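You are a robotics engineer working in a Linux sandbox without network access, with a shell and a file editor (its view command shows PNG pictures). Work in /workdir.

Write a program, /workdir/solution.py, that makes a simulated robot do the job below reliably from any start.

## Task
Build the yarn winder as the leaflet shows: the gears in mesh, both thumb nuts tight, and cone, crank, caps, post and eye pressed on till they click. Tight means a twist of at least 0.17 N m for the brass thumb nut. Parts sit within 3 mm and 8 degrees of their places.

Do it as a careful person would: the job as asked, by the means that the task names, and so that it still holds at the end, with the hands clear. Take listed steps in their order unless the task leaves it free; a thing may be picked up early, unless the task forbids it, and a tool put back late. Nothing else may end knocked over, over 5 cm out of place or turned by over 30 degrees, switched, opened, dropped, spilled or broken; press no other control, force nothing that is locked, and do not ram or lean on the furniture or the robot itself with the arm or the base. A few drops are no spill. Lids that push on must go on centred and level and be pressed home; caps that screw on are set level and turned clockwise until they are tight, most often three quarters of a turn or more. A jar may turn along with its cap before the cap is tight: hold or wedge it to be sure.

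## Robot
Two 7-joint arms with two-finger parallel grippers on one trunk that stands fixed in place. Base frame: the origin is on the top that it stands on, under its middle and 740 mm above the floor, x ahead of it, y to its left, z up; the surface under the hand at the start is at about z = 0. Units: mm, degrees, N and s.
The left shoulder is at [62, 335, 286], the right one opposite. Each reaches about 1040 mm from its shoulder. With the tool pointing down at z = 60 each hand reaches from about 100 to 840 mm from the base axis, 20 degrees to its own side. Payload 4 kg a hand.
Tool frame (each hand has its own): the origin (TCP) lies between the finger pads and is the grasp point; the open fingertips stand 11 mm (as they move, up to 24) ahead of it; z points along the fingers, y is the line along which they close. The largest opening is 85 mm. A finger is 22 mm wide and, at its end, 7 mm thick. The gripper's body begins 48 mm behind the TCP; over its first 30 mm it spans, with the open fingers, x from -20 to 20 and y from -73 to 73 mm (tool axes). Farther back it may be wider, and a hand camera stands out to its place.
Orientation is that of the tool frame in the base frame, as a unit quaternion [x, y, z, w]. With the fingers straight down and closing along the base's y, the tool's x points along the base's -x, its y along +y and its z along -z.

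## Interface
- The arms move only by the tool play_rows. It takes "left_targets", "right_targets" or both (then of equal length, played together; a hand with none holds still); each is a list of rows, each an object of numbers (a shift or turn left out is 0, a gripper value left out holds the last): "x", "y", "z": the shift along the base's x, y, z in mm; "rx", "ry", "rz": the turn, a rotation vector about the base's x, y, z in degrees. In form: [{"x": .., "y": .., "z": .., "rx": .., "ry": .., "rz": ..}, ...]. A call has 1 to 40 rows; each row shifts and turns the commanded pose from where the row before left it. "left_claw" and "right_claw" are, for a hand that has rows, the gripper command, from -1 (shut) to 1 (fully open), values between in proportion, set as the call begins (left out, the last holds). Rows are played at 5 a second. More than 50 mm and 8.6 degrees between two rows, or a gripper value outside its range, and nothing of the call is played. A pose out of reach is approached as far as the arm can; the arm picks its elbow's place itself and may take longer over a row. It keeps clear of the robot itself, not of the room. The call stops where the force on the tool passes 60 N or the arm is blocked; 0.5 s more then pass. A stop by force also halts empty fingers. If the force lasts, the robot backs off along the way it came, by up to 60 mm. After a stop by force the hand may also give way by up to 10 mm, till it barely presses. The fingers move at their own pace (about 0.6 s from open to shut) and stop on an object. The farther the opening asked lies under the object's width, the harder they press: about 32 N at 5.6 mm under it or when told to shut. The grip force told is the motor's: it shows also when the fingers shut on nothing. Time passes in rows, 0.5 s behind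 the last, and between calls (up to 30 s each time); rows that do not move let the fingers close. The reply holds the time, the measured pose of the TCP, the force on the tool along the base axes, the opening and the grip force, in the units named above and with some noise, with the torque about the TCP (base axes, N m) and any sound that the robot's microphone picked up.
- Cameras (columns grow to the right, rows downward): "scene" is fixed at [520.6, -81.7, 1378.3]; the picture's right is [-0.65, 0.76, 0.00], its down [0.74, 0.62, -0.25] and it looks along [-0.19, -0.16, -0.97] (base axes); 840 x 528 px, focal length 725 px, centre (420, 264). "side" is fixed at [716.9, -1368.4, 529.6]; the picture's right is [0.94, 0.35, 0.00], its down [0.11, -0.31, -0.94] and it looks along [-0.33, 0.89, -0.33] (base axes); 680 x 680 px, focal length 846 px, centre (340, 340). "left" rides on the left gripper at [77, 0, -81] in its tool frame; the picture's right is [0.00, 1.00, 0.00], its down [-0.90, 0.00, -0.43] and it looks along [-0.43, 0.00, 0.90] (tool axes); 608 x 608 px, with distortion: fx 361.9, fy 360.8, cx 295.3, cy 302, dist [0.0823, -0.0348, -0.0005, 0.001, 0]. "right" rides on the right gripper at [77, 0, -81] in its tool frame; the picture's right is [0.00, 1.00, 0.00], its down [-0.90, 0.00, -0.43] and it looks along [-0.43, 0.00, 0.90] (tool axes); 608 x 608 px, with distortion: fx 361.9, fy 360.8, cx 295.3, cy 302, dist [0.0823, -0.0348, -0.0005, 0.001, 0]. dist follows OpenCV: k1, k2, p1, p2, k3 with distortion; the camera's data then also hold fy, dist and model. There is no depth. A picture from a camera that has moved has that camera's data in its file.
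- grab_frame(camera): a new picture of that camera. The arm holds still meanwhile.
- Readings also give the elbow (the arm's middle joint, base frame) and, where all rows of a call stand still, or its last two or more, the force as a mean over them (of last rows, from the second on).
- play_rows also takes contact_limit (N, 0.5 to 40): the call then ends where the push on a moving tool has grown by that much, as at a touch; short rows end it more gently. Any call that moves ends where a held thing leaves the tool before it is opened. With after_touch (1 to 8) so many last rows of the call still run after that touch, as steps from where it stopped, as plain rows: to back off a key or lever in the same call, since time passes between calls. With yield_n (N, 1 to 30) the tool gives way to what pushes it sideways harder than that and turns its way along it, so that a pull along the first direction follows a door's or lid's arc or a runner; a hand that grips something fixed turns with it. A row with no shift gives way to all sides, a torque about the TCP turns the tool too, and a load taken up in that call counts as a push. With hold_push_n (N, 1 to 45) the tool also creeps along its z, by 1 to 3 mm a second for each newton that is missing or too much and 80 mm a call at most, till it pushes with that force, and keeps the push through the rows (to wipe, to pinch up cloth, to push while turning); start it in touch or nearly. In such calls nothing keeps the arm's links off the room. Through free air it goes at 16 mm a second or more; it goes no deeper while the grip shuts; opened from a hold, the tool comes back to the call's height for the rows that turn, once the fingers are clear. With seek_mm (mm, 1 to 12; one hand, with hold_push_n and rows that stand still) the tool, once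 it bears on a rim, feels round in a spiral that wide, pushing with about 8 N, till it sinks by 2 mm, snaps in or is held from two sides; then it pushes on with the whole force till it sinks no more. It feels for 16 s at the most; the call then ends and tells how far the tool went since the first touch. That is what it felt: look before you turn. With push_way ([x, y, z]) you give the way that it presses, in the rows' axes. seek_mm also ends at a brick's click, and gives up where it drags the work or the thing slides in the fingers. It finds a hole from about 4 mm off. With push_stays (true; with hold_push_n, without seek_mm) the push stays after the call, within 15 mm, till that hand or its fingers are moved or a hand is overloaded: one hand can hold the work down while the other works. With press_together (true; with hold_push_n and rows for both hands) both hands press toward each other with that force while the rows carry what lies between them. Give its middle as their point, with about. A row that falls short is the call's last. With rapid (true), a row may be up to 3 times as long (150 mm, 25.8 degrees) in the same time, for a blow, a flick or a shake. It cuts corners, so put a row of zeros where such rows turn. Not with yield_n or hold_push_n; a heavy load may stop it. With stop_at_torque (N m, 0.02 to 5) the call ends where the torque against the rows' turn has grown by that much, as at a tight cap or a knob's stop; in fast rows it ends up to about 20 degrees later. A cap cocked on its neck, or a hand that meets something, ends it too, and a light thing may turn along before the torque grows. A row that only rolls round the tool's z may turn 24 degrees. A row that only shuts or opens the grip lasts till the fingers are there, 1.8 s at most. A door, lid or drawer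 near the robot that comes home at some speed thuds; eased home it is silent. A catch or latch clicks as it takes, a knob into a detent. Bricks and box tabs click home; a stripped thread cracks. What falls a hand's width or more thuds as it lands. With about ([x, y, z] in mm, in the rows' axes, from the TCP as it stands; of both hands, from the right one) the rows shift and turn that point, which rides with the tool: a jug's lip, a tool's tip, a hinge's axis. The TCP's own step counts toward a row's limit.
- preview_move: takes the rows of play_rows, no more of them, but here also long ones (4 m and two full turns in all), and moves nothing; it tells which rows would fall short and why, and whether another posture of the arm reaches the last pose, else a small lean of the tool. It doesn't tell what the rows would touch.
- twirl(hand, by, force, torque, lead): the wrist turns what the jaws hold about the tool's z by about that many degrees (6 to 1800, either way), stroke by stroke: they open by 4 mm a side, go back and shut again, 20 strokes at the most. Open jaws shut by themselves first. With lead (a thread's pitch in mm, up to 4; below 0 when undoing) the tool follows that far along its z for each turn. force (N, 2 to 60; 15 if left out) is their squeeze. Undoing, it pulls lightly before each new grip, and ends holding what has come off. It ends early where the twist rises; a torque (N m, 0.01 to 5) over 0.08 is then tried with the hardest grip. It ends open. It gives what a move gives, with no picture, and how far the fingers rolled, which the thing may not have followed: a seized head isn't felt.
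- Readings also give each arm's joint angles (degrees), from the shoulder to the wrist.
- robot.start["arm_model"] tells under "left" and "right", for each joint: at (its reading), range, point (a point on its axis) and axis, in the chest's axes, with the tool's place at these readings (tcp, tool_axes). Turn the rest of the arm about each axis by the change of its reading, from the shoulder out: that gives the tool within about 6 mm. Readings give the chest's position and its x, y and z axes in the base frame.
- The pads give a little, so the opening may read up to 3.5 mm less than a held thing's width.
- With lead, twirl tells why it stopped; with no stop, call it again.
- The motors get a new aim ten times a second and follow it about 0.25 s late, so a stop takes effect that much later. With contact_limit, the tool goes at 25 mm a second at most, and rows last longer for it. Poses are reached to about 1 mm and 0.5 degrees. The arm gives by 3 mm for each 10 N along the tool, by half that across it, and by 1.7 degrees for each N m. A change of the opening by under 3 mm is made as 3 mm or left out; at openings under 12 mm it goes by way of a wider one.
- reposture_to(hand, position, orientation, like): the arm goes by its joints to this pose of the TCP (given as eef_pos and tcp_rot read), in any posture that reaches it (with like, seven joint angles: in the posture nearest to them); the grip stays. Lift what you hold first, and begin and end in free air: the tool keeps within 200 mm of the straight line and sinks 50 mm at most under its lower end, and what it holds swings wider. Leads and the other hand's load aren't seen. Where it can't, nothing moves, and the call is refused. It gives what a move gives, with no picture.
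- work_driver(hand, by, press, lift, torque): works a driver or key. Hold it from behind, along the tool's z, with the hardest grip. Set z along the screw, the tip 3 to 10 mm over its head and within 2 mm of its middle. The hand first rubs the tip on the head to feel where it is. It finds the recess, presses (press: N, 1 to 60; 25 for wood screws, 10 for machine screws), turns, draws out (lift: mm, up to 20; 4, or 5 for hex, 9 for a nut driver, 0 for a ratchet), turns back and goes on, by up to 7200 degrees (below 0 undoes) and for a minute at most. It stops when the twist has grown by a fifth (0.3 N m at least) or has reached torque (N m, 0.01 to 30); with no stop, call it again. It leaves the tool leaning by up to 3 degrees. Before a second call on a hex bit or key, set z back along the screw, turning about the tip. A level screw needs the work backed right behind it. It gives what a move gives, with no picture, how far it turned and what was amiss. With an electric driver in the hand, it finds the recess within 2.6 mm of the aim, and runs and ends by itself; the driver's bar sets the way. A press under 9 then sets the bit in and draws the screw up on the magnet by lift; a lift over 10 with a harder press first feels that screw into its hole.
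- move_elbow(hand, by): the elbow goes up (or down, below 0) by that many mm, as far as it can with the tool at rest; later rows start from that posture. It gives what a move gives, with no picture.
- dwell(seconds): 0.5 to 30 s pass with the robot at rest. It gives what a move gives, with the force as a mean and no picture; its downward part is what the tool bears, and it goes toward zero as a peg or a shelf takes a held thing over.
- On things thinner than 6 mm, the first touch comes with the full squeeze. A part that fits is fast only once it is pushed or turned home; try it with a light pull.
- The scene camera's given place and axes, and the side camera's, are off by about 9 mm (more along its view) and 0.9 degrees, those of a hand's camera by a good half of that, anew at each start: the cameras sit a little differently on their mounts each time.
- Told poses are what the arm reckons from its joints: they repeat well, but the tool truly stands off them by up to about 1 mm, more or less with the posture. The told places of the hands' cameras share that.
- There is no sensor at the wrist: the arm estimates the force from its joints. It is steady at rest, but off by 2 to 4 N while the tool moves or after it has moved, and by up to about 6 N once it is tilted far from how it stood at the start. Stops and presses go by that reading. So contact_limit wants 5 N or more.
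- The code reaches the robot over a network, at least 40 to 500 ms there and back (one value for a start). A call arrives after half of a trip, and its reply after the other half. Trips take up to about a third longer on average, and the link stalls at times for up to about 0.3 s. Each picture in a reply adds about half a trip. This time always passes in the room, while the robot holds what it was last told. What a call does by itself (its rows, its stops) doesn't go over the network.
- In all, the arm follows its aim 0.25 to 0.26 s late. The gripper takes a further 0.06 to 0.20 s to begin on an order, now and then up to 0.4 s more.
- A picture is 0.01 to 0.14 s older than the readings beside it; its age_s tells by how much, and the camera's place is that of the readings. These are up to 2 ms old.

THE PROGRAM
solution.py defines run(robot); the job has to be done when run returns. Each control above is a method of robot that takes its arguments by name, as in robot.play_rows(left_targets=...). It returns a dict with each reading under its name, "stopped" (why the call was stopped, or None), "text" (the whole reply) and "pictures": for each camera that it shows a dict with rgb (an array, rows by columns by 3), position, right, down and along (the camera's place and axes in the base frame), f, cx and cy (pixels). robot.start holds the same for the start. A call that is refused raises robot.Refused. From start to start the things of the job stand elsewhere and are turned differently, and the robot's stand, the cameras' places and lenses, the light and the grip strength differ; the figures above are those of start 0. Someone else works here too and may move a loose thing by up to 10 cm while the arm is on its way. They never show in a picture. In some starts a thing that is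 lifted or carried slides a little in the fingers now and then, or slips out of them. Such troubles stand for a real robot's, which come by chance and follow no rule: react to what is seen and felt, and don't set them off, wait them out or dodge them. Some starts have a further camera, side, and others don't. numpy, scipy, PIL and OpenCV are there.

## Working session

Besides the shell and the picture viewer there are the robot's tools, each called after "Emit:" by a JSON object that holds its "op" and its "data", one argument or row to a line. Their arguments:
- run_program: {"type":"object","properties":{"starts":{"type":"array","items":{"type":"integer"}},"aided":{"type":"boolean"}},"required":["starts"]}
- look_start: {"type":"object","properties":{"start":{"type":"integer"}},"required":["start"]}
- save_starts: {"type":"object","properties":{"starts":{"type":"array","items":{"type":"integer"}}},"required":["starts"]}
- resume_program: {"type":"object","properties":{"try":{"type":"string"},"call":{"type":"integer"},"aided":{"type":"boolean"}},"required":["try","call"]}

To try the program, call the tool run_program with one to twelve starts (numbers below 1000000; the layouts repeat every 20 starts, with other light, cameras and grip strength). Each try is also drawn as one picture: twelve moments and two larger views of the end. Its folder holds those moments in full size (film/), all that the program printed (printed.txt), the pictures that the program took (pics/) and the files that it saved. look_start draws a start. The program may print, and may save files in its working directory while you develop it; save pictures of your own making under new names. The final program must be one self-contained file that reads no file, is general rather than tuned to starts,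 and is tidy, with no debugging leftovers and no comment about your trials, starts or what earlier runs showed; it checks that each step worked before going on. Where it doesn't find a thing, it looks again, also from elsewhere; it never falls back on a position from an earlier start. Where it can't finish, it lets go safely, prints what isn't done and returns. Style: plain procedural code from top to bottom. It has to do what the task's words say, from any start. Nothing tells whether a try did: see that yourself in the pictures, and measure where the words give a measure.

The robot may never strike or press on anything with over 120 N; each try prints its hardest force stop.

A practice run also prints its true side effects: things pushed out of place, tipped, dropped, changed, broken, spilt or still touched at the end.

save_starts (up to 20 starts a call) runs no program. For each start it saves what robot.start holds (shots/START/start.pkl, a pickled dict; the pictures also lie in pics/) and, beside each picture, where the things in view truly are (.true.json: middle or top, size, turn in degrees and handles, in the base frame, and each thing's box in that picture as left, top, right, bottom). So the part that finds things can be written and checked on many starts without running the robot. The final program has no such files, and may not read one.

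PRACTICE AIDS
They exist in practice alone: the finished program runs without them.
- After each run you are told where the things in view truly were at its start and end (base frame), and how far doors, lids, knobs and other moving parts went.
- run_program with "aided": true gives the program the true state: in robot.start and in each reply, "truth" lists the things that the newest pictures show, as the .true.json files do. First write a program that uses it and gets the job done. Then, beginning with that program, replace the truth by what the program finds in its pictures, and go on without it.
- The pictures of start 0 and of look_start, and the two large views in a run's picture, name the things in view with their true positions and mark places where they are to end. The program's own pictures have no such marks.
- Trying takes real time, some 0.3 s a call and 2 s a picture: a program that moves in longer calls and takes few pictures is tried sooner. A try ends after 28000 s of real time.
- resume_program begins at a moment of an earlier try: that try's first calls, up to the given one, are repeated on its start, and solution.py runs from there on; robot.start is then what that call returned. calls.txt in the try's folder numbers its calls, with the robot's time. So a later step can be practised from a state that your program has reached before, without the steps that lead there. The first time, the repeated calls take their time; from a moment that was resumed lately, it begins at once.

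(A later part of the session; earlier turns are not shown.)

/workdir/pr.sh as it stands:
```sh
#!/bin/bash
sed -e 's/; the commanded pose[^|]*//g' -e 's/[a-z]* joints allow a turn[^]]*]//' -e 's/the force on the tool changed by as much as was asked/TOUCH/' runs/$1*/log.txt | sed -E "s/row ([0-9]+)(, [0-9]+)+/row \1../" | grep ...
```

```bash
cd /workdir && wc -l src/*.py dev/*.py && W=220 ./pr.sh 022 | grep -A90 "STEP first nut" | head -120
```

```text
    84 src/a_head.py
   138 src/b_shapes.py
   191 src/c_vision.py
   187 src/d_arms.py
   214 src/e_motion.py
   149 src/f_find.py
   275 src/f_parts.py
   200 src/g_plan.py
   117 src/h_handle.py
   276 src/i_build.py
    37 dev/debug.py
    30 dev/exp1.py
    32 dev/exp2.py
    52 dev/exp3.py
    25 dev/exp4.py
    50 dev/kin0.py
    67 dev/shapes_dev.py
     1 dev/state.py
    19 dev/survey.py
   110 dev/vis0.py
    48 dev/x0.py
     7 dev/xlib.py
  2309 total
[459s c143 p38] STEP first nut 0
[468s c145 p39] look nut [ 0.03 -0.05 -0.12  0.    0.    0.  ] fit 0.90 share 1.01 score 0.57
[474s c148 p39] grip nut right tilt 0 [-0.12  0.38  0.81  0.19  0.17  0.08] F [0.95, 0.67, 1.34] M [-0.07, 0.05, 0.09] w 24.8 g 33.0
[483s c151 p40] in hand nut tight [-0.85  0.64 -0.13 -0.    0.   -0.04] 0.67 loose [-0.9   0.63 -0.19  0.   -0.45 -0.37] 0.68
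[483s c151 p40] winder [ 0.11 -0.52  0.    0.    0.    0.1 ] 0.58
[485s c152 p40] hover [-0.21  0.29 14.9  -0.04  0.14  0.11] F [1.9, -0.8, 1.0] M [0.09, 0.25, 0.12] w 24.8 g 33.0
[487s c153 p40] lower [ 0.32 -0.48  6.2   0.22 -0.12  0.06] F [0.7, -0.2, 2.8] M [-0.24, 0.1, 0.01] w 24.8 g 32.8
[489s c154 p40] stroke 0 [ -0.14  -0.49   5.    -0.06  -0.13 -72.36] F [-0.2, -2.7, 3.4] M [-0.19, 0.14, 0.03] w 24.8 g 32.2 None
[493s c156 p40] stroke 1 [  0.16   0.01  -0.1    0.06   0.37 -72.  ] F [2.1, -1.8, -0.2] M [-0.07, 0.25, -0.01] w 24.8 g 32.0 None
[498s c158 p40] stroke 2 [  0.26   0.51  -0.4    0.11  -0.34 -72.  ] F [0.4, 0.4, 0.1] M [0.01, -0.26, -0.04] w 24.4 g 32.7 None
[503s c160 p40] stroke 3 [ -0.14   0.01   0.5   -0.    -0.02 -71.84] F [0.4, 0.7, -0.9] M [-0.19, -0.07, -0.02] w 24.4 g 33.1 None
[507s c162 p40] stroke 4 [ -0.54  -0.19   0.    -0.    -0.02 -72.  ] F [1.7, -1.8, 0.9] M [-0.14, 0.16, -0.08] w 24.8 g 33.1 None
[512s c164 p40] stroke 5 [ -0.04  -0.09  -0.1   -0.27  -0.02 -72.  ] F [-0.3, -0.3, 0.1] M [-0.1, 0.11, -0.08] w 24.8 g 33.1 None
[516s c166 p40] stroke 6 [ -0.24  -0.49  -0.4    0.05   0.09 -71.95] F [-0.6, -2.5, 1.2] M [-0.1, 0.27, -0.03] w 24.8 g 32.7 None
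[521s c168 p40] stroke 7 [  0.16   0.51   0.3    0.16   0.31 -72.  ] F [-0.8, -0.2, 0.1] M [-0.09, 0.34, 0.03] w 24.4 g 32.4 None
[526s c170 p40] stroke 8 [ -0.34   0.21  -0.1   -0.    -0.02 -72.1 ] F [-0.5, 1.0, 0.0] M [-0.05, 0.43, 0.0] w 24.8 g 33.1 None
[531s c172 p40] stroke 9 [ -0.44  -0.19   0.6   -0.    -0.02 -71.95] F [-1.5, -0.5, -0.7] M [0.09, 0.25, -0.07] w 24.8 g 32.4 None
[536s c174 p40] stroke 10 [ -0.34   0.01  -0.8   -0.    -0.02 -72.2 ] F [-1.1, -2.2, 0.0] M [0.0, 0.38, -0.03] w 24.8 g 33.0 None
[541s c176 p40] stroke 11 [ -0.54   0.21  -0.1   -0.11   0.04 -71.84] F [-2.0, -1.4, -0.3] M [0.0, 0.29, 0.19] w 24.8 g 33.1 None
[546s c178 p40] stroke 12 [ -0.84  -0.79   0.3    0.     0.26 -71.49] F [-3.6, -1.4, 1.4] M [0.08, 0.16, -0.06] w 24.4 g 32.7 None
[551s c180 p40] stroke 13 [ -0.94  -0.69  -0.3    0.05  -0.18 -72.36] F [-4.3, -2.2, 2.2] M [-0.05, 0.48, 0.01] w 24.8 g 32.8 None
[556s c182 p40] stroke 14 [ -0.54  -0.39  -0.2   -0.38   0.04 -71.84] F [-3.7, -1.9, -0.3] M [-0.11, 0.33, 0.0] w 24.8 g 32.7 None
[561s c184 p40] stroke 15 [ -0.24  -0.29   0.5   -0.05   0.15 -71.95] F [-5.1, -5.7, 3.3] M [-0.08, 0.3, 0.06] w 24.8 g 32.6 None
[566s c186 p40] stroke 16 [  0.26   0.21   0.4   -0.    -0.02 -72.1 ] F [-5.4, -3.8, 4.1] M [-0.24, 0.31, 0.18] w 24.4 g 32.8 None
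[570s c188 p40] stroke 17 [  0.36   0.11  -0.2    0.16   0.04 -71.59] F [-3.2, -2.7, 1.8] M [0.02, 0.47, 0.0] w 24.8 g 32.5 None
[576s c190 p40] stroke 18 [  0.16   0.01  -0.5    0.16   0.04 -72.51] F [-4.2, -1.4, 0.1] M [-0.03, 0.35, -0.03] w 24.8 g 32.5 None
[581s c192 p40] stroke 19 [  0.26   0.21   0.1    0.22  -0.13 -71.95] F [-3.2, -1.7, 2.0] M [-0.22, 0.33, -0.13] w 24.8 g 33.0 None
[586s c194 p40] stroke 20 [  0.46   0.41  -0.1   -0.22  -0.18 -71.69] F [-3.4, -2.2, -0.5] M [-0.21, 0.23, 0.09] w 24.8 g 32.6 None
[591s c196 p40] stroke 21 [  0.16   0.21   0.5    0.16   0.04 -72.  ] F [-1.4, -0.8, 0.9] M [-0.13, 0.25, -0.12] w 24.4 g 33.1 None
[595s c198 p40] stroke 22 [  0.16   0.31  -0.5   -0.27  -0.02 -72.2 ] F [-1.3, -1.7, 0.3] M [0.02, 0.41, -0.03] w 24.8 g 33.0 None
[601s c200 p40] stroke 23 [  0.16   0.31   0.1    0.11   0.2  -72.  ] F [-1.4, -0.6, 2.3] M [-0.19, 0.32, 0.01] w 24.8 g 32.8 None
[605s c202 p40] stroke 24 [ -0.14  -0.39   0.     0.11   0.2  -71.95] F [-2.8, 0.6, 1.2] M [-0.43, 0.32, 0.02] w 24.8 g 32.8 None
[609s c204 p40] stroke 25 [ -0.14   0.11  -0.2    0.22  -0.13 -72.36] F [-1.9, -2.7, -0.4] M [0.23, 0.33, 0.02] w 24.8 g 32.2 None
[614s c206 p40] stroke 26 [ -0.34   0.11   0.3   -0.33  -0.12 -71.95] F [-2.7, -0.8, 2.3] M [-0.22, 0.29, -0.05] w 24.4 g 33.7 None
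[619s c208 p40] stroke 27 [ -0.44  -0.49  -0.2    0.22  -0.12 -71.59] F [-3.8, -1.4, 2.2] M [-0.25, 0.16, -0.21] w 24.8 g 32.4 None
[624s c210 p40] stroke 28 [  0.26   0.21   0.5   -0.38   0.04 -72.  ] F [-2.3, -2.0, 1.1] M [0.06, 0.5, 0.0] w 24.8 g 32.8 None
[630s c212 p40] stroke 29 [ -0.34   0.31  -0.1    0.27   0.26 -71.95] F [-2.2, -1.5, 2.1] M [-0.03, 0.27, -0.04] w 24.8 g 33.4 None
[635s c214 p40]    stopped: play_rows stopped in row 5 (right hand): the torque grew by the amount asked
[635s c214 p40] stroke 30 [  0.26   0.61  -0.8    0.26   0.06 -40.59] F [1.9, 3.4, -0.3] M [-0.19, 0.17, 0.0] w 24.8 g 32.7 stopped in row 5 (right hand): the torque grew by the amount asked
[639s c216 p40]    stopped: play_rows stopped in row 3 (right hand): the torque grew by the amount asked
[639s c216 p40] stroke 31 [  0.96  -1.19   0.     0.18   0.01 -14.18] F [0.4, 0.7, -1.4] M [-0.35, -0.27, -0.17] w 24.4 g 33.1 stopped in row 3 (right hand): the torque grew by the amount asked
[643s c218 p40]    stopped: play_rows stopped in row 3 (right hand): the torque grew by the amount asked
[643s c218 p40] stroke 32 [  0.06   0.51   0.1    0.13  -0.1  -14.34] F [2.1, 0.2, -1.1] M [-0.18, -0.07, -0.05] w 24.4 g 32.8 stopped in row 3 (right hand): the torque grew by the amount asked
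[647s c220 p40]    stopped: play_rows stopped in row 4 (right hand): the torque grew by the amount asked
[647s c220 p40] stroke 33 [  0.06   1.01   0.1    0.13   0.16 -15.27] F [2.0, -2.0, 0.0] M [-0.12, -0.1, -0.17] w 24.8 g 32.7 stopped in row 4 (right hand): the torque grew by the amount asked
[651s c222 p40]    stopped: play_rows stopped in row 3 (right hand): the torque grew by the amount asked
[651s c222 p40] stroke 34 [ 0.46 -0.09 -0.1   0.38  0.17 -9.64] F [0.6, -0.3, 0.1] M [-0.09, -0.19, -0.27] w 24.8 g 32.5 stopped in row 3 (right hand): the torque grew by the amount asked
[656s c224 p40] stroke 35 [ -0.24   0.81   0.8   -0.    -0.01 -71.43] F [0.1, -1.3, 1.0] M [0.0, -0.18, 0.02] w 24.8 g 33.0 None
[660s c226 p40]    stopped: play_rows stopped in row 3 (right hand): the torque grew by the amount asked
[660s c226 p40] stroke 36 [  0.66  -0.59  -0.6    0.08   0.06 -12.79] F [-0.8, 0.4, 0.7] M [-0.34, -0.46, -0.16] w 24.4 g 32.6 stopped in row 3 (right hand): the torque grew by the amount asked
[664s c228 p40]    stopped: play_rows stopped in row 3 (right hand): the torque grew by the amount asked
[664s c228 p40] stroke 37 [ -0.04   1.21  -0.3    0.02  -0.04 -13.1 ] F [0.1, 0.5, 0.0] M [-0.26, -0.22, 0.09] w 24.4 g 32.8 stopped in row 3 (right hand): the torque grew by the amount asked
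[668s c230 p40]    stopped: play_rows stopped in row 3 (right hand): the torque grew by the amount asked
[668s c230 p40] stroke 38 [ 0.36  0.31  0.3   0.11 -0.07 -1.54] F [1.6, 2.2, -1.4] M [-0.35, -0.06, -0.18] w 24.8 g 33.1 stopped in row 3 (right hand): the torque grew by the amount asked
[672s c232 p40]    stopped: play_rows stopped in row 3 (right hand): the torque grew by the amount asked
[672s c232 p40] stroke 39 [  0.26   0.11   0.2    0.13  -0.09 -11.71] F [0.8, -1.2, 1.1] M [-0.04, -0.08, -0.14] w 24.4 g 32.5 stopped in row 3 (right hand): the torque grew by the amount asked
[676s c234 p40]    stopped: play_rows stopped in row 3 (right hand): the torque grew by the amount asked
[676s c234 p40] stroke 40 [  0.06   0.21   0.1    0.13  -0.1  -14.44] F [0.7, 2.5, -0.2] M [-0.45, 0.04, -0.08] w 24.4 g 32.1 stopped in row 3 (right hand): the torque grew by the amount asked
[680s c236 p40]    stopped: play_rows stopped in row 3 (right hand): the torque grew by the amount asked
[680s c236 p40] stroke 41 [  0.16   0.51   0.1   -0.28   0.11 -17.08] F [0.8, 0.9, 0.7] M [-0.23, 0.02, -0.09] w 24.8 g 32.9 stopped in row 3 (right hand): the torque grew by the amount asked
[686s c238 p40] stroke 42 [ -0.94   0.41   0.5    0.33   0.09 -71.59] F [0.0, 1.9, 0.3] M [-0.67, 0.04, 0.16] w 24.8 g 32.5 None
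[690s c240 p40]    stopped: play_rows stopped in row 3 (right hand): the torque grew by the amount asked
[690s c240 p40] stroke 43 [  0.36  -0.49  -0.4   -0.02  -0.15 -18.31] F [-1.9, 0.4, -0.4] M [-0.31, -0.26, -0.05] w 24.8 g 32.6 stopped in row 3 (right hand): the torque grew by the amount asked
[694s c242 p40]    stopped: play_rows stopped in row 4 (right hand): the torque grew by the amount asked
[694s c242 p40] stroke 44 [  0.46  -0.59  -0.1    0.13   0.16 -15.58] F [0.4, 1.3, -0.5] M [-0.27, -0.28, -0.15] w 24.4 g 32.5 stopped in row 4 (right hand): the torque grew by the amount asked
[698s c244 p40]    stopped: play_rows stopped in row 3 (right hand): the torque grew by the amount asked
[698s c244 p40] stroke 45 [ -0.14   0.51   0.4   -0.02   0.11 -16.34] F [0.5, -0.2, -0.7] M [-0.15, -0.13, -0.12] w 24.4 g 32.4 stopped in row 3 (right hand): the torque grew by the amount asked
[702s c246 p40]    stopped: play_rows stopped in row 3 (right hand): the torque grew by the amount asked
[702s c246 p40] stroke 46 [  0.06   0.51   0.1   -0.02   0.1  -17.24] F [0.8, 0.9, -0.6] M [-0.19, -0.03, -0.05] w 24.8 g 33.3 stopped in row 3 (right hand): the torque grew by the amount asked
[706s c248 p40]    stopped: play_rows stopped in row 3 (right hand): the torque grew by the amount asked
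[706s c248 p40] stroke 47 [  0.06  -0.09  -0.3   -0.07   0.   -16.  ] F [1.3, 3.6, 0.3] M [-0.6, -0.06, -0.23] w 24.4 g 31.9 stopped in row 3 (right hand): the torque grew by the amount asked
[710s c250 p40]    stopped: play_rows stopped in row 3 (right hand): the torque grew by the amount asked
[710s c250 p40] stroke 48 [ -0.14   0.21   0.2   -0.02   0.1  -19.62] F [0.7, 0.3, 1.2] M [-0.07, -0.05, -0.16] w 24.8 g 32.9 stopped in row 3 (right hand): the torque grew by the amount asked
[715s c252 p40]    stopped: play_rows stopped in row 3 (right hand): the torque grew by the amount asked
[715s c252 p40] stroke 49 [ -0.14   0.41  -0.1    0.03  -0.05 -18.47] F [-1.0, 2.2, -0.4] M [-0.38, -0.33, -0.07] w 24.8 g 32.8 stopped in row 3 (right hand): the torque grew by the amount asked
[719s c254 p40] stroke 50 [ -0.74   0.11   0.4    0.     0.26 -71.33] F [-1.4, 0.3, -0.4] M [-0.21, 0.11, 0.19] w 24.8 g 32.8 None
[723s c256 p40]    stopped: play_rows stopped in row 3 (right hand): the torque grew by the amount asked
[723s c256 p40] stroke 51 [  0.56  -0.79  -0.1    0.18   0.27 -13.45] F [2.0, 0.5, 0.4] M [-0.33, 0.12, -0.06] w 24.4 g 32.5 stopped in row 3 (right hand): the torque grew by the amount asked
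[728s c258 p40]    stopped: play_rows stopped in row 3 (right hand): the torque grew by the amount asked
[728s c258 p40] stroke 52 [  0.06   0.11   0.1    0.39   0.16 -15.26] F [0.1, -0.1, -1.6] M [-0.15, -0.21, -0.03] w 24.4 g 33.0 stopped in row 3 (right hand): the torque grew by the amount asked
[732s c260 p40] stroke 53 [ -0.74   0.71   0.3   -0.05   0.15 -71.59] F [-2.3, -0.6, -0.5] M [-0.05, -0.19, 0.23] w 24.8 g 32.7 None
[736s c262 p40]    stopped: play_rows stopped in row 3 (right hand): the torque grew by the amount asked
[736s c262 p40] stroke 54 [ 1.06 -0.79 -0.1   0.06 -0.17 -1.64] F [2.7, -1.7, -0.4] M [-0.05, -0.04, -0.27] w 24.8 g 32.6 stopped in row 3 (right hand): the torque grew by the amount asked
[740s c264 p40]    stopped: play_rows stopped in row 3 (right hand): the torque grew by the amount asked
[740s c264 p40] stroke 55 [-0.14  0.31  0.7   0.22  0.13 -4.1 ] F [0.1, 1.9, 0.0] M [-0.4, -0.17, -0.12] w 24.8 g 32.9 stopped in row 3 (right hand): the torque grew by the amount asked
[745s c266 p40]    stopped: play_rows stopped in row 4 (right hand): the torque grew by the amount asked
[745s c266 p40] stroke 56 [ -0.04  -0.19   0.1    0.03   0.21 -15.58] F [2.7, 0.7, -1.1] M [-0.45, 0.15, -0.09] w 24.8 g 33.1 stopped in row 4 (right hand): the torque grew by the amount asked
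[748s c268 p40]    stopped: play_rows stopped in row 4 (right hand): the torque grew by the amount asked
[748s c268 p40] stroke 57 [ -0.04  -0.19  -0.1    0.03   0.21 -16.09] F [0.6, 0.1, -0.5] M [-0.23, -0.26, -0.11] w 24.8 g 32.0 stopped in row 4 (right hand): the torque grew by the amount asked
[752s c270 p40]    stopped: play_rows stopped in row 3 (right hand): the torque grew by the amount asked
[752s c270 p40] stroke 58 [  0.06   0.01   0.    -0.03   0.12 -11.71] F [-0.8, -0.7, 0.0] M [-0.12, -0.32, -0.16] w 24.4 g 33.0 stopped in row 3 (right hand): the torque grew by the amount asked
```

```bash
cd /workdir && cat src/i_build.py
```

```text
# ---------------------------------------------------------------- building

def make_step(name, kind, on, place, entry, fit="loose", alike=15, turns=(), sweep=0):
    """A step of the leaflet.

    entry: the height over its seat where the part meets what takes it. alike: the turn after which it looks the same.
    turns: the turns to try where it stops short. sweep: how far the hand has to turn with it.
    """
    rest = {"loose": 2, "socket": 2, "thread": 8, "click": 4.5}[fit]
    return Record(name=name, kind=kind, on=on, place=pose(place), entry=entry, fit=fit, alike=alike, turns=turns,
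                  sweep=sweep, rest=rest)


MESH, SQUARE = (6, -6, 12, -12, 18), (5, -5)
STEPS = [
    make_step("first bush", "bush", "base", (AXLES[0], 0, 14), 30),
    make_step("second bush", "bush", "base", (AXLES[1], 0, 14), 30),
    make_step("third bush", "bush", "base", (AXLES[2], 0, 14), 30),
    make_step("pinion", "pinion", "base", (AXLES[0], 0, 16.9), 27, alike=180),
    make_step("double gear", "double gear", "base", (AXLES[1], 0, 16.9), 27, alike=180, turns=MESH),
    make_step("drive gear", "drive gear", "base", (AXLES[2], 0, 16.9), 27, alike=180, turns=MESH),
    make_step("first spacer", "spacer", "base", (STUDS[0], 0, 14), 52),
    make_step("second spacer", "spacer", "base", (STUDS[1], 0, 14), 52),
    make_step("bridge", "bridge", "base", (15, 0, 46), 36, alike=360, turns=(1, -1, 0)),
    make_step("first nut", "nut", "base", (STUDS[0], 0, 54), 12, "thread", sweep=72),
    make_step("second nut", "nut", "base", (STUDS[1], 0, 54), 12, "thread", sweep=72),
    make_step("platter", "platter", "pinion", (0, 0, 55), 10, "socket", turns=range(-10, -101, -10), sweep=100),
    make_step("cone", "cone", "platter", (0, 0, 11), 16, "click"),
    make_step("green cap", "green cap", "cone", (0, 0, 70), 8, "click"),
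    make_step("crank", "crank", "drive gear", (0, 0, 55), 10, "click", 360, SQUARE),
    make_step("grip", "grip", "crank", (CRANK_PIN, 0, 13), 32),
    make_step("end cap", "end cap", "crank", (CRANK_PIN, 0, 37.5), 7.5, "click"),
    make_step("post", "post", "base", (*POST_PEG, 14), 14.5, "click", 90, SQUARE),
    make_step("eye", "eye", "post", (0, 0, 91.7), 9.3, "click", 180, SQUARE),
]
TURNING = ("pinion", "double gear", "drive gear", "crank", "grip", "end cap")


def step_for(kind):
    return next(step for step in STEPS if step.kind == kind)


def move_built(name, motion):
    """Moves a built part on the map, with all that sits on it."""
    world.built[name].T = motion @ world.built[name].T
    for step in STEPS:
        if step.on == name and step.name in world.built:
            move_built(step.name, motion)


def fit_winder(view, start, reaches=(8, 5, 3, 2, 1.5)):
    """Fits the parts that don't turn, from a start pose of the base. Returns the pose and the score."""
    things = [thing for thing in world.built.values() if thing.kind not in TURNING]
    moved = [Record(kind=thing.kind, T=start @ inv(world.base.T) @ thing.T) for thing in things]
    motion, score = fit_edges(moved, [view], (3, 3, 0, 0, 0, 1.5), reaches, others=all_but(*things))
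    return motion @ start, score


def look_at_winder(view):
    """Follows the winder, which stands loose, by the edges of what is built so far."""
    T, score = fit_winder(view, world.base.T)
    if score < 0.42:
        starts = [world.base.T @ pose((x, y, 0)) for x, y in itertools.product((-6, 0, 6), repeat=2)]
        T, score = max([fit_winder(view, start) for start in starts], key=lambda fit: fit[1])
    log("winder", step_between(world.base.T, T), "%.2f" % score)  #D
    if score < 0.25:
        keep("lost_winder", view, None, 304, 1)  #D
        world.winder_lost = True
        raise Setback("the winder is not where it was")
    move_built("base", T @ inv(world.base.T))


def find_winder():
    """Finds the winder again after it has been moved."""
    views = []
    for _ in range(5):
        view = look_down(world.base.T[:3, 3], 250, lambda view: novelty(view, views))
        if view:
            views.append(view)
            rough = spot_base(view)[1]
            starts = [rough @ pose((x, y, 0)) for x in range(-24, 25, 8) for y in (-6, 0, 6)]
            T, score = max([fit_winder(view, start) for start in starts], key=lambda fit: fit[1])
            log("find winder", fmt(T), score)  #D
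            if score > 0.4:
                move_built("base", T @ inv(world.base.T))
                world.winder_lost = False
                return
    raise Setback("the winder was not found again")


def look_at_support(name, view):
    """Measures the part that takes the next one, which has some play and may have turned."""
    thing = world.built[name]
    kind = "square" if name in ("pinion", "drive gear") else thing.kind
    turns = range(-40, 41, 10) if name in ("drive gear", "crank") else [0]
    fits = [fit_edges([Record(kind=kind, T=thing.T @ spin(turn))], [view], (0.15, 0.15, 0, 0, 0, 8 * (len(turns) > 1)),
                      others=all_but(thing)) + (turn,) for turn in turns]
    motion, score, turn = max(fits, key=lambda fit: fit[1] - 0.001 * abs(fit[2]))
    T = motion @ thing.T @ spin(turn)
    log("support", name, step_between(thing.T, T), [round(float(f[1]), 2) for f in fits])  #D
    if score > 0.25 and norm(T[:3, 3] - thing.T[:3, 3]) < 2.5:
        move_built(name, T @ inv(thing.T))


def height_over(part, seat):
    return part.T[2, 3] - seat[2, 3]


def line_up(part, step):
    """Brings a held part just over its seat, by a picture of both. Returns the seat."""
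    hand = part.hand
    cost, turn = best_seat(hand, step, inv(part.in_hand), part.width, obstacles(part))
    if cost == np.inf:
        raise Setback(f"the {part.kind} can't be put in as it is held")
    for _ in range(3):
        goal = seat_of(step) @ spin(turn) @ inv(part.in_hand)
        reach(hand, raised(goal, step.entry + 14), work=goal)
        view = photograph(hand)
        look_at_held_part(part, view)
        look_at_winder(view)
        if step.on != "base":
            look_at_support(step.on, view)
        keep("line_" + part.kind, view, part.T[:3, 3], 200, 2)  #D
        seat = seat_of(step) @ spin(turn)
        if norm(step_between(goal, seat @ inv(part.in_hand))) < 7:
            break
    go_straight(hand, raised(seat, step.entry + 3) @ inv(part.in_hand))
    log("hover", step_between(seat, part.T), readings(hand))  #D
    return seat


def push(part, seat, force, **options):
    play(part.hand, still(4), hold_push_n=force, push_way=[0, 0, -1], **options)
    log("push", force, options, step_between(seat, part.T), readings(part.hand), said())  #D


def work_down(part, step, seat):
    """Lowers a part, feeling and turning where it stops short. Tells whether it got down."""
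    hand = part.hand
    go_straight(hand, raised(seat, -2) @ inv(part.in_hand), pace=4, contact_limit=7)
    log("lower", step_between(seat, part.T), readings(hand))  #D
    stuck_at = height_over(part, seat) if step.fit == "socket" and height_over(part, seat) > step.entry - 2 else np.inf
    for turn in (*step.turns, None):
        if step.rest < height_over(part, seat) < stuck_at - 1.2:
            before = height_over(part, seat)
            push(part, seat, 8, seek_mm=3)
            stuck_at = height_over(part, seat)
            if stuck_at < before - 2:
                seat = pose((part.T[:3, 3] - seat[:3, 3]) * (1, 1, 0)) @ seat
        if height_over(part, seat) <= step.rest or turn is None:
            break
        goal = raised(seat @ spin(turn), height_over(part, seat)) @ inv(part.in_hand)
        poses = [tool(hand)] + line(tool(hand), goal, 10, 5.5)
        play(hand, [step_between(a, b) for a, b in zip(poses, poses[1:])], hold_push_n=4, push_way=[0, 0, -1])
        log("twist", turn, step_between(seat, part.T), readings(hand))  #D
    return height_over(part, seat) <= step.rest


def press_till_click(part, seat, clicks_before):
    for force in (22, 34, 44):
        if world.clicks == clicks_before:
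            push(part, seat, force)
    return world.clicks > clicks_before


def screw_down(part, step, seat):
    """Turns a nut clockwise, stroke by stroke, till it takes the twist asked for. Tells whether it did."""
    hand, twists = part.hand, []
    home = raised(seat, 1) @ inv(part.in_hand)
    part.hand = None
    for stroke in range(60):
        stopped = play(hand, still(1) + [np.r_[0, 0, 0, 0, 0, -step.sweep / 4]] * 4, 0, stop_at_torque=0.3)
        twists.append(world.now[hand + "_torque"][2])
        log("stroke", stroke, step_between(home, tool(hand)), readings(hand), stopped)  #D
        if opening(hand) < 0.6 * part.width:
            return False
        if len(twists) > 24 and np.mean(twists[-4:]) > 0.13:
            return True
        back = step_between(tool(hand), home)
        play(hand, still(1) + [back * (1, 1, 1, 1, 1, 0)] + [back * (0, 0, 0, 0, 0, 0.25)] * 4, part.width + 8)
    return False


def height_as_seen(part, step, seat, hand):
    """Draws the open hand back and measures how far over its seat the part sits; None if it is not there."""
    top = apply(raised(seat, step.entry), SHAPES[part.kind].corners)[:, 2].max()
    go_straight(hand, raised(tool(hand), max(top + 25 - tool(hand)[2, 3], 45)))
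    view, on_base = photograph(hand), inv(world.base.T) @ seat
    look_at_winder(view)
    seat = world.base.T @ on_base
    spread = (0, 0, 2, 0, 0, 0 if is_round(part.kind, seat) else 8)
    fits = [fit_thing(part, [view], spread, raised(seat, height)) for height in np.arange(0, step.entry + 3, 3)]
    part.T, score = max(fits, key=lambda fit: fit[1] - 0.002 * abs(fit[0][2, 3] - seat[2, 3]))
    log("check", part.kind, step_between(seat, part.T), "%.2f" % score, [(e["foot_top_z"], e["yaw"], e["tilt"]) for e in view.truth or [] if norm(e["centre"] - apply(seat, SHAPES[part.kind].middle)) < 16 and part.kind.split()[-1] in e["name"]])  #D
    keep("done_" + part.kind, view, part.T[:3, 3], 200, 2)  #D
    return height_over(part, seat) if score > 0.15 else None


def put_in(part, step):
    """Builds a held part in, and checks that it sits home."""
    hand, clicks = part.hand, world.clicks
    for _ in range(4):
        seat = line_up(part, step)
        if work_down(part, step, seat):
            break
        go_straight(hand, raised(tool(hand), step.entry + 10 - height_over(part, seat)), pace=8)
    else:
        raise Setback(f"the {step.name} would not go on")
    for _ in range(3):
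        seat = seat @ spin(heading((inv(seat) @ part.T)[:3, 0]))
        fast = True
        if step.fit == "click":
            fast = press_till_click(part, seat, clicks)
        if step.fit == "thread":
            fast = screw_down(part, step, seat)
        part.hand, part.T = None, seat
        set_jaws(hand, part.width + 8)
        world.built[step.name] = part
        height = height_as_seen(part, step, seat, hand)
        if height is None:
            break
        if fast and height < 2.5:
            part.T = raised(part.T, -height)
            return
        seat = raised(part.T, -height)
        grip(part, hand, part.grasp)
        work_down(part, step, seat)
    del world.built[step.name]
    lose(part)
    raise Setback(f"the {step.name} does not sit as it should")


def tidy_up():
    """After a setback: frees the hands, and finds again whatever has gone astray."""
    for hand in HANDS:
        if held_by(hand):
            put_aside(held_by(hand))
    if world.winder_lost:
        find_winder()
    if missing_kinds():
        search()


def build(step):
    world.barred = []
    for world.setbacks in range(10):
        try:
            tidy_up()
            save_state(step.name)  #D
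            log("STEP", step.name, world.setbacks)  #D
            return put_in(fetch(step), step)
        except Setback as setback:
            print(f"{step.name}: {setback}")
            log("SETBACK", setback)  #D
    raise Setback(f"the {step.name} could not be built in")


def clear_hands():
    for hand in HANDS:
        try:
            if held_by(hand):
                put_aside(held_by(hand))
            follow_route(hand, over(hand, tool(hand), 300, 2), 85)
        except Setback as setback:
            print(setback)


def run(robot):
    try:
        search(set_up(robot))
        for step in STEPS:
            build(step)
        print("The yarn winder is built.")
    except Setback as setback:
        print(f"Stopped: {setback}. Not done:", ", ".join(step.name for step in STEPS if step.name not in world.built))
    clear_hands()
```

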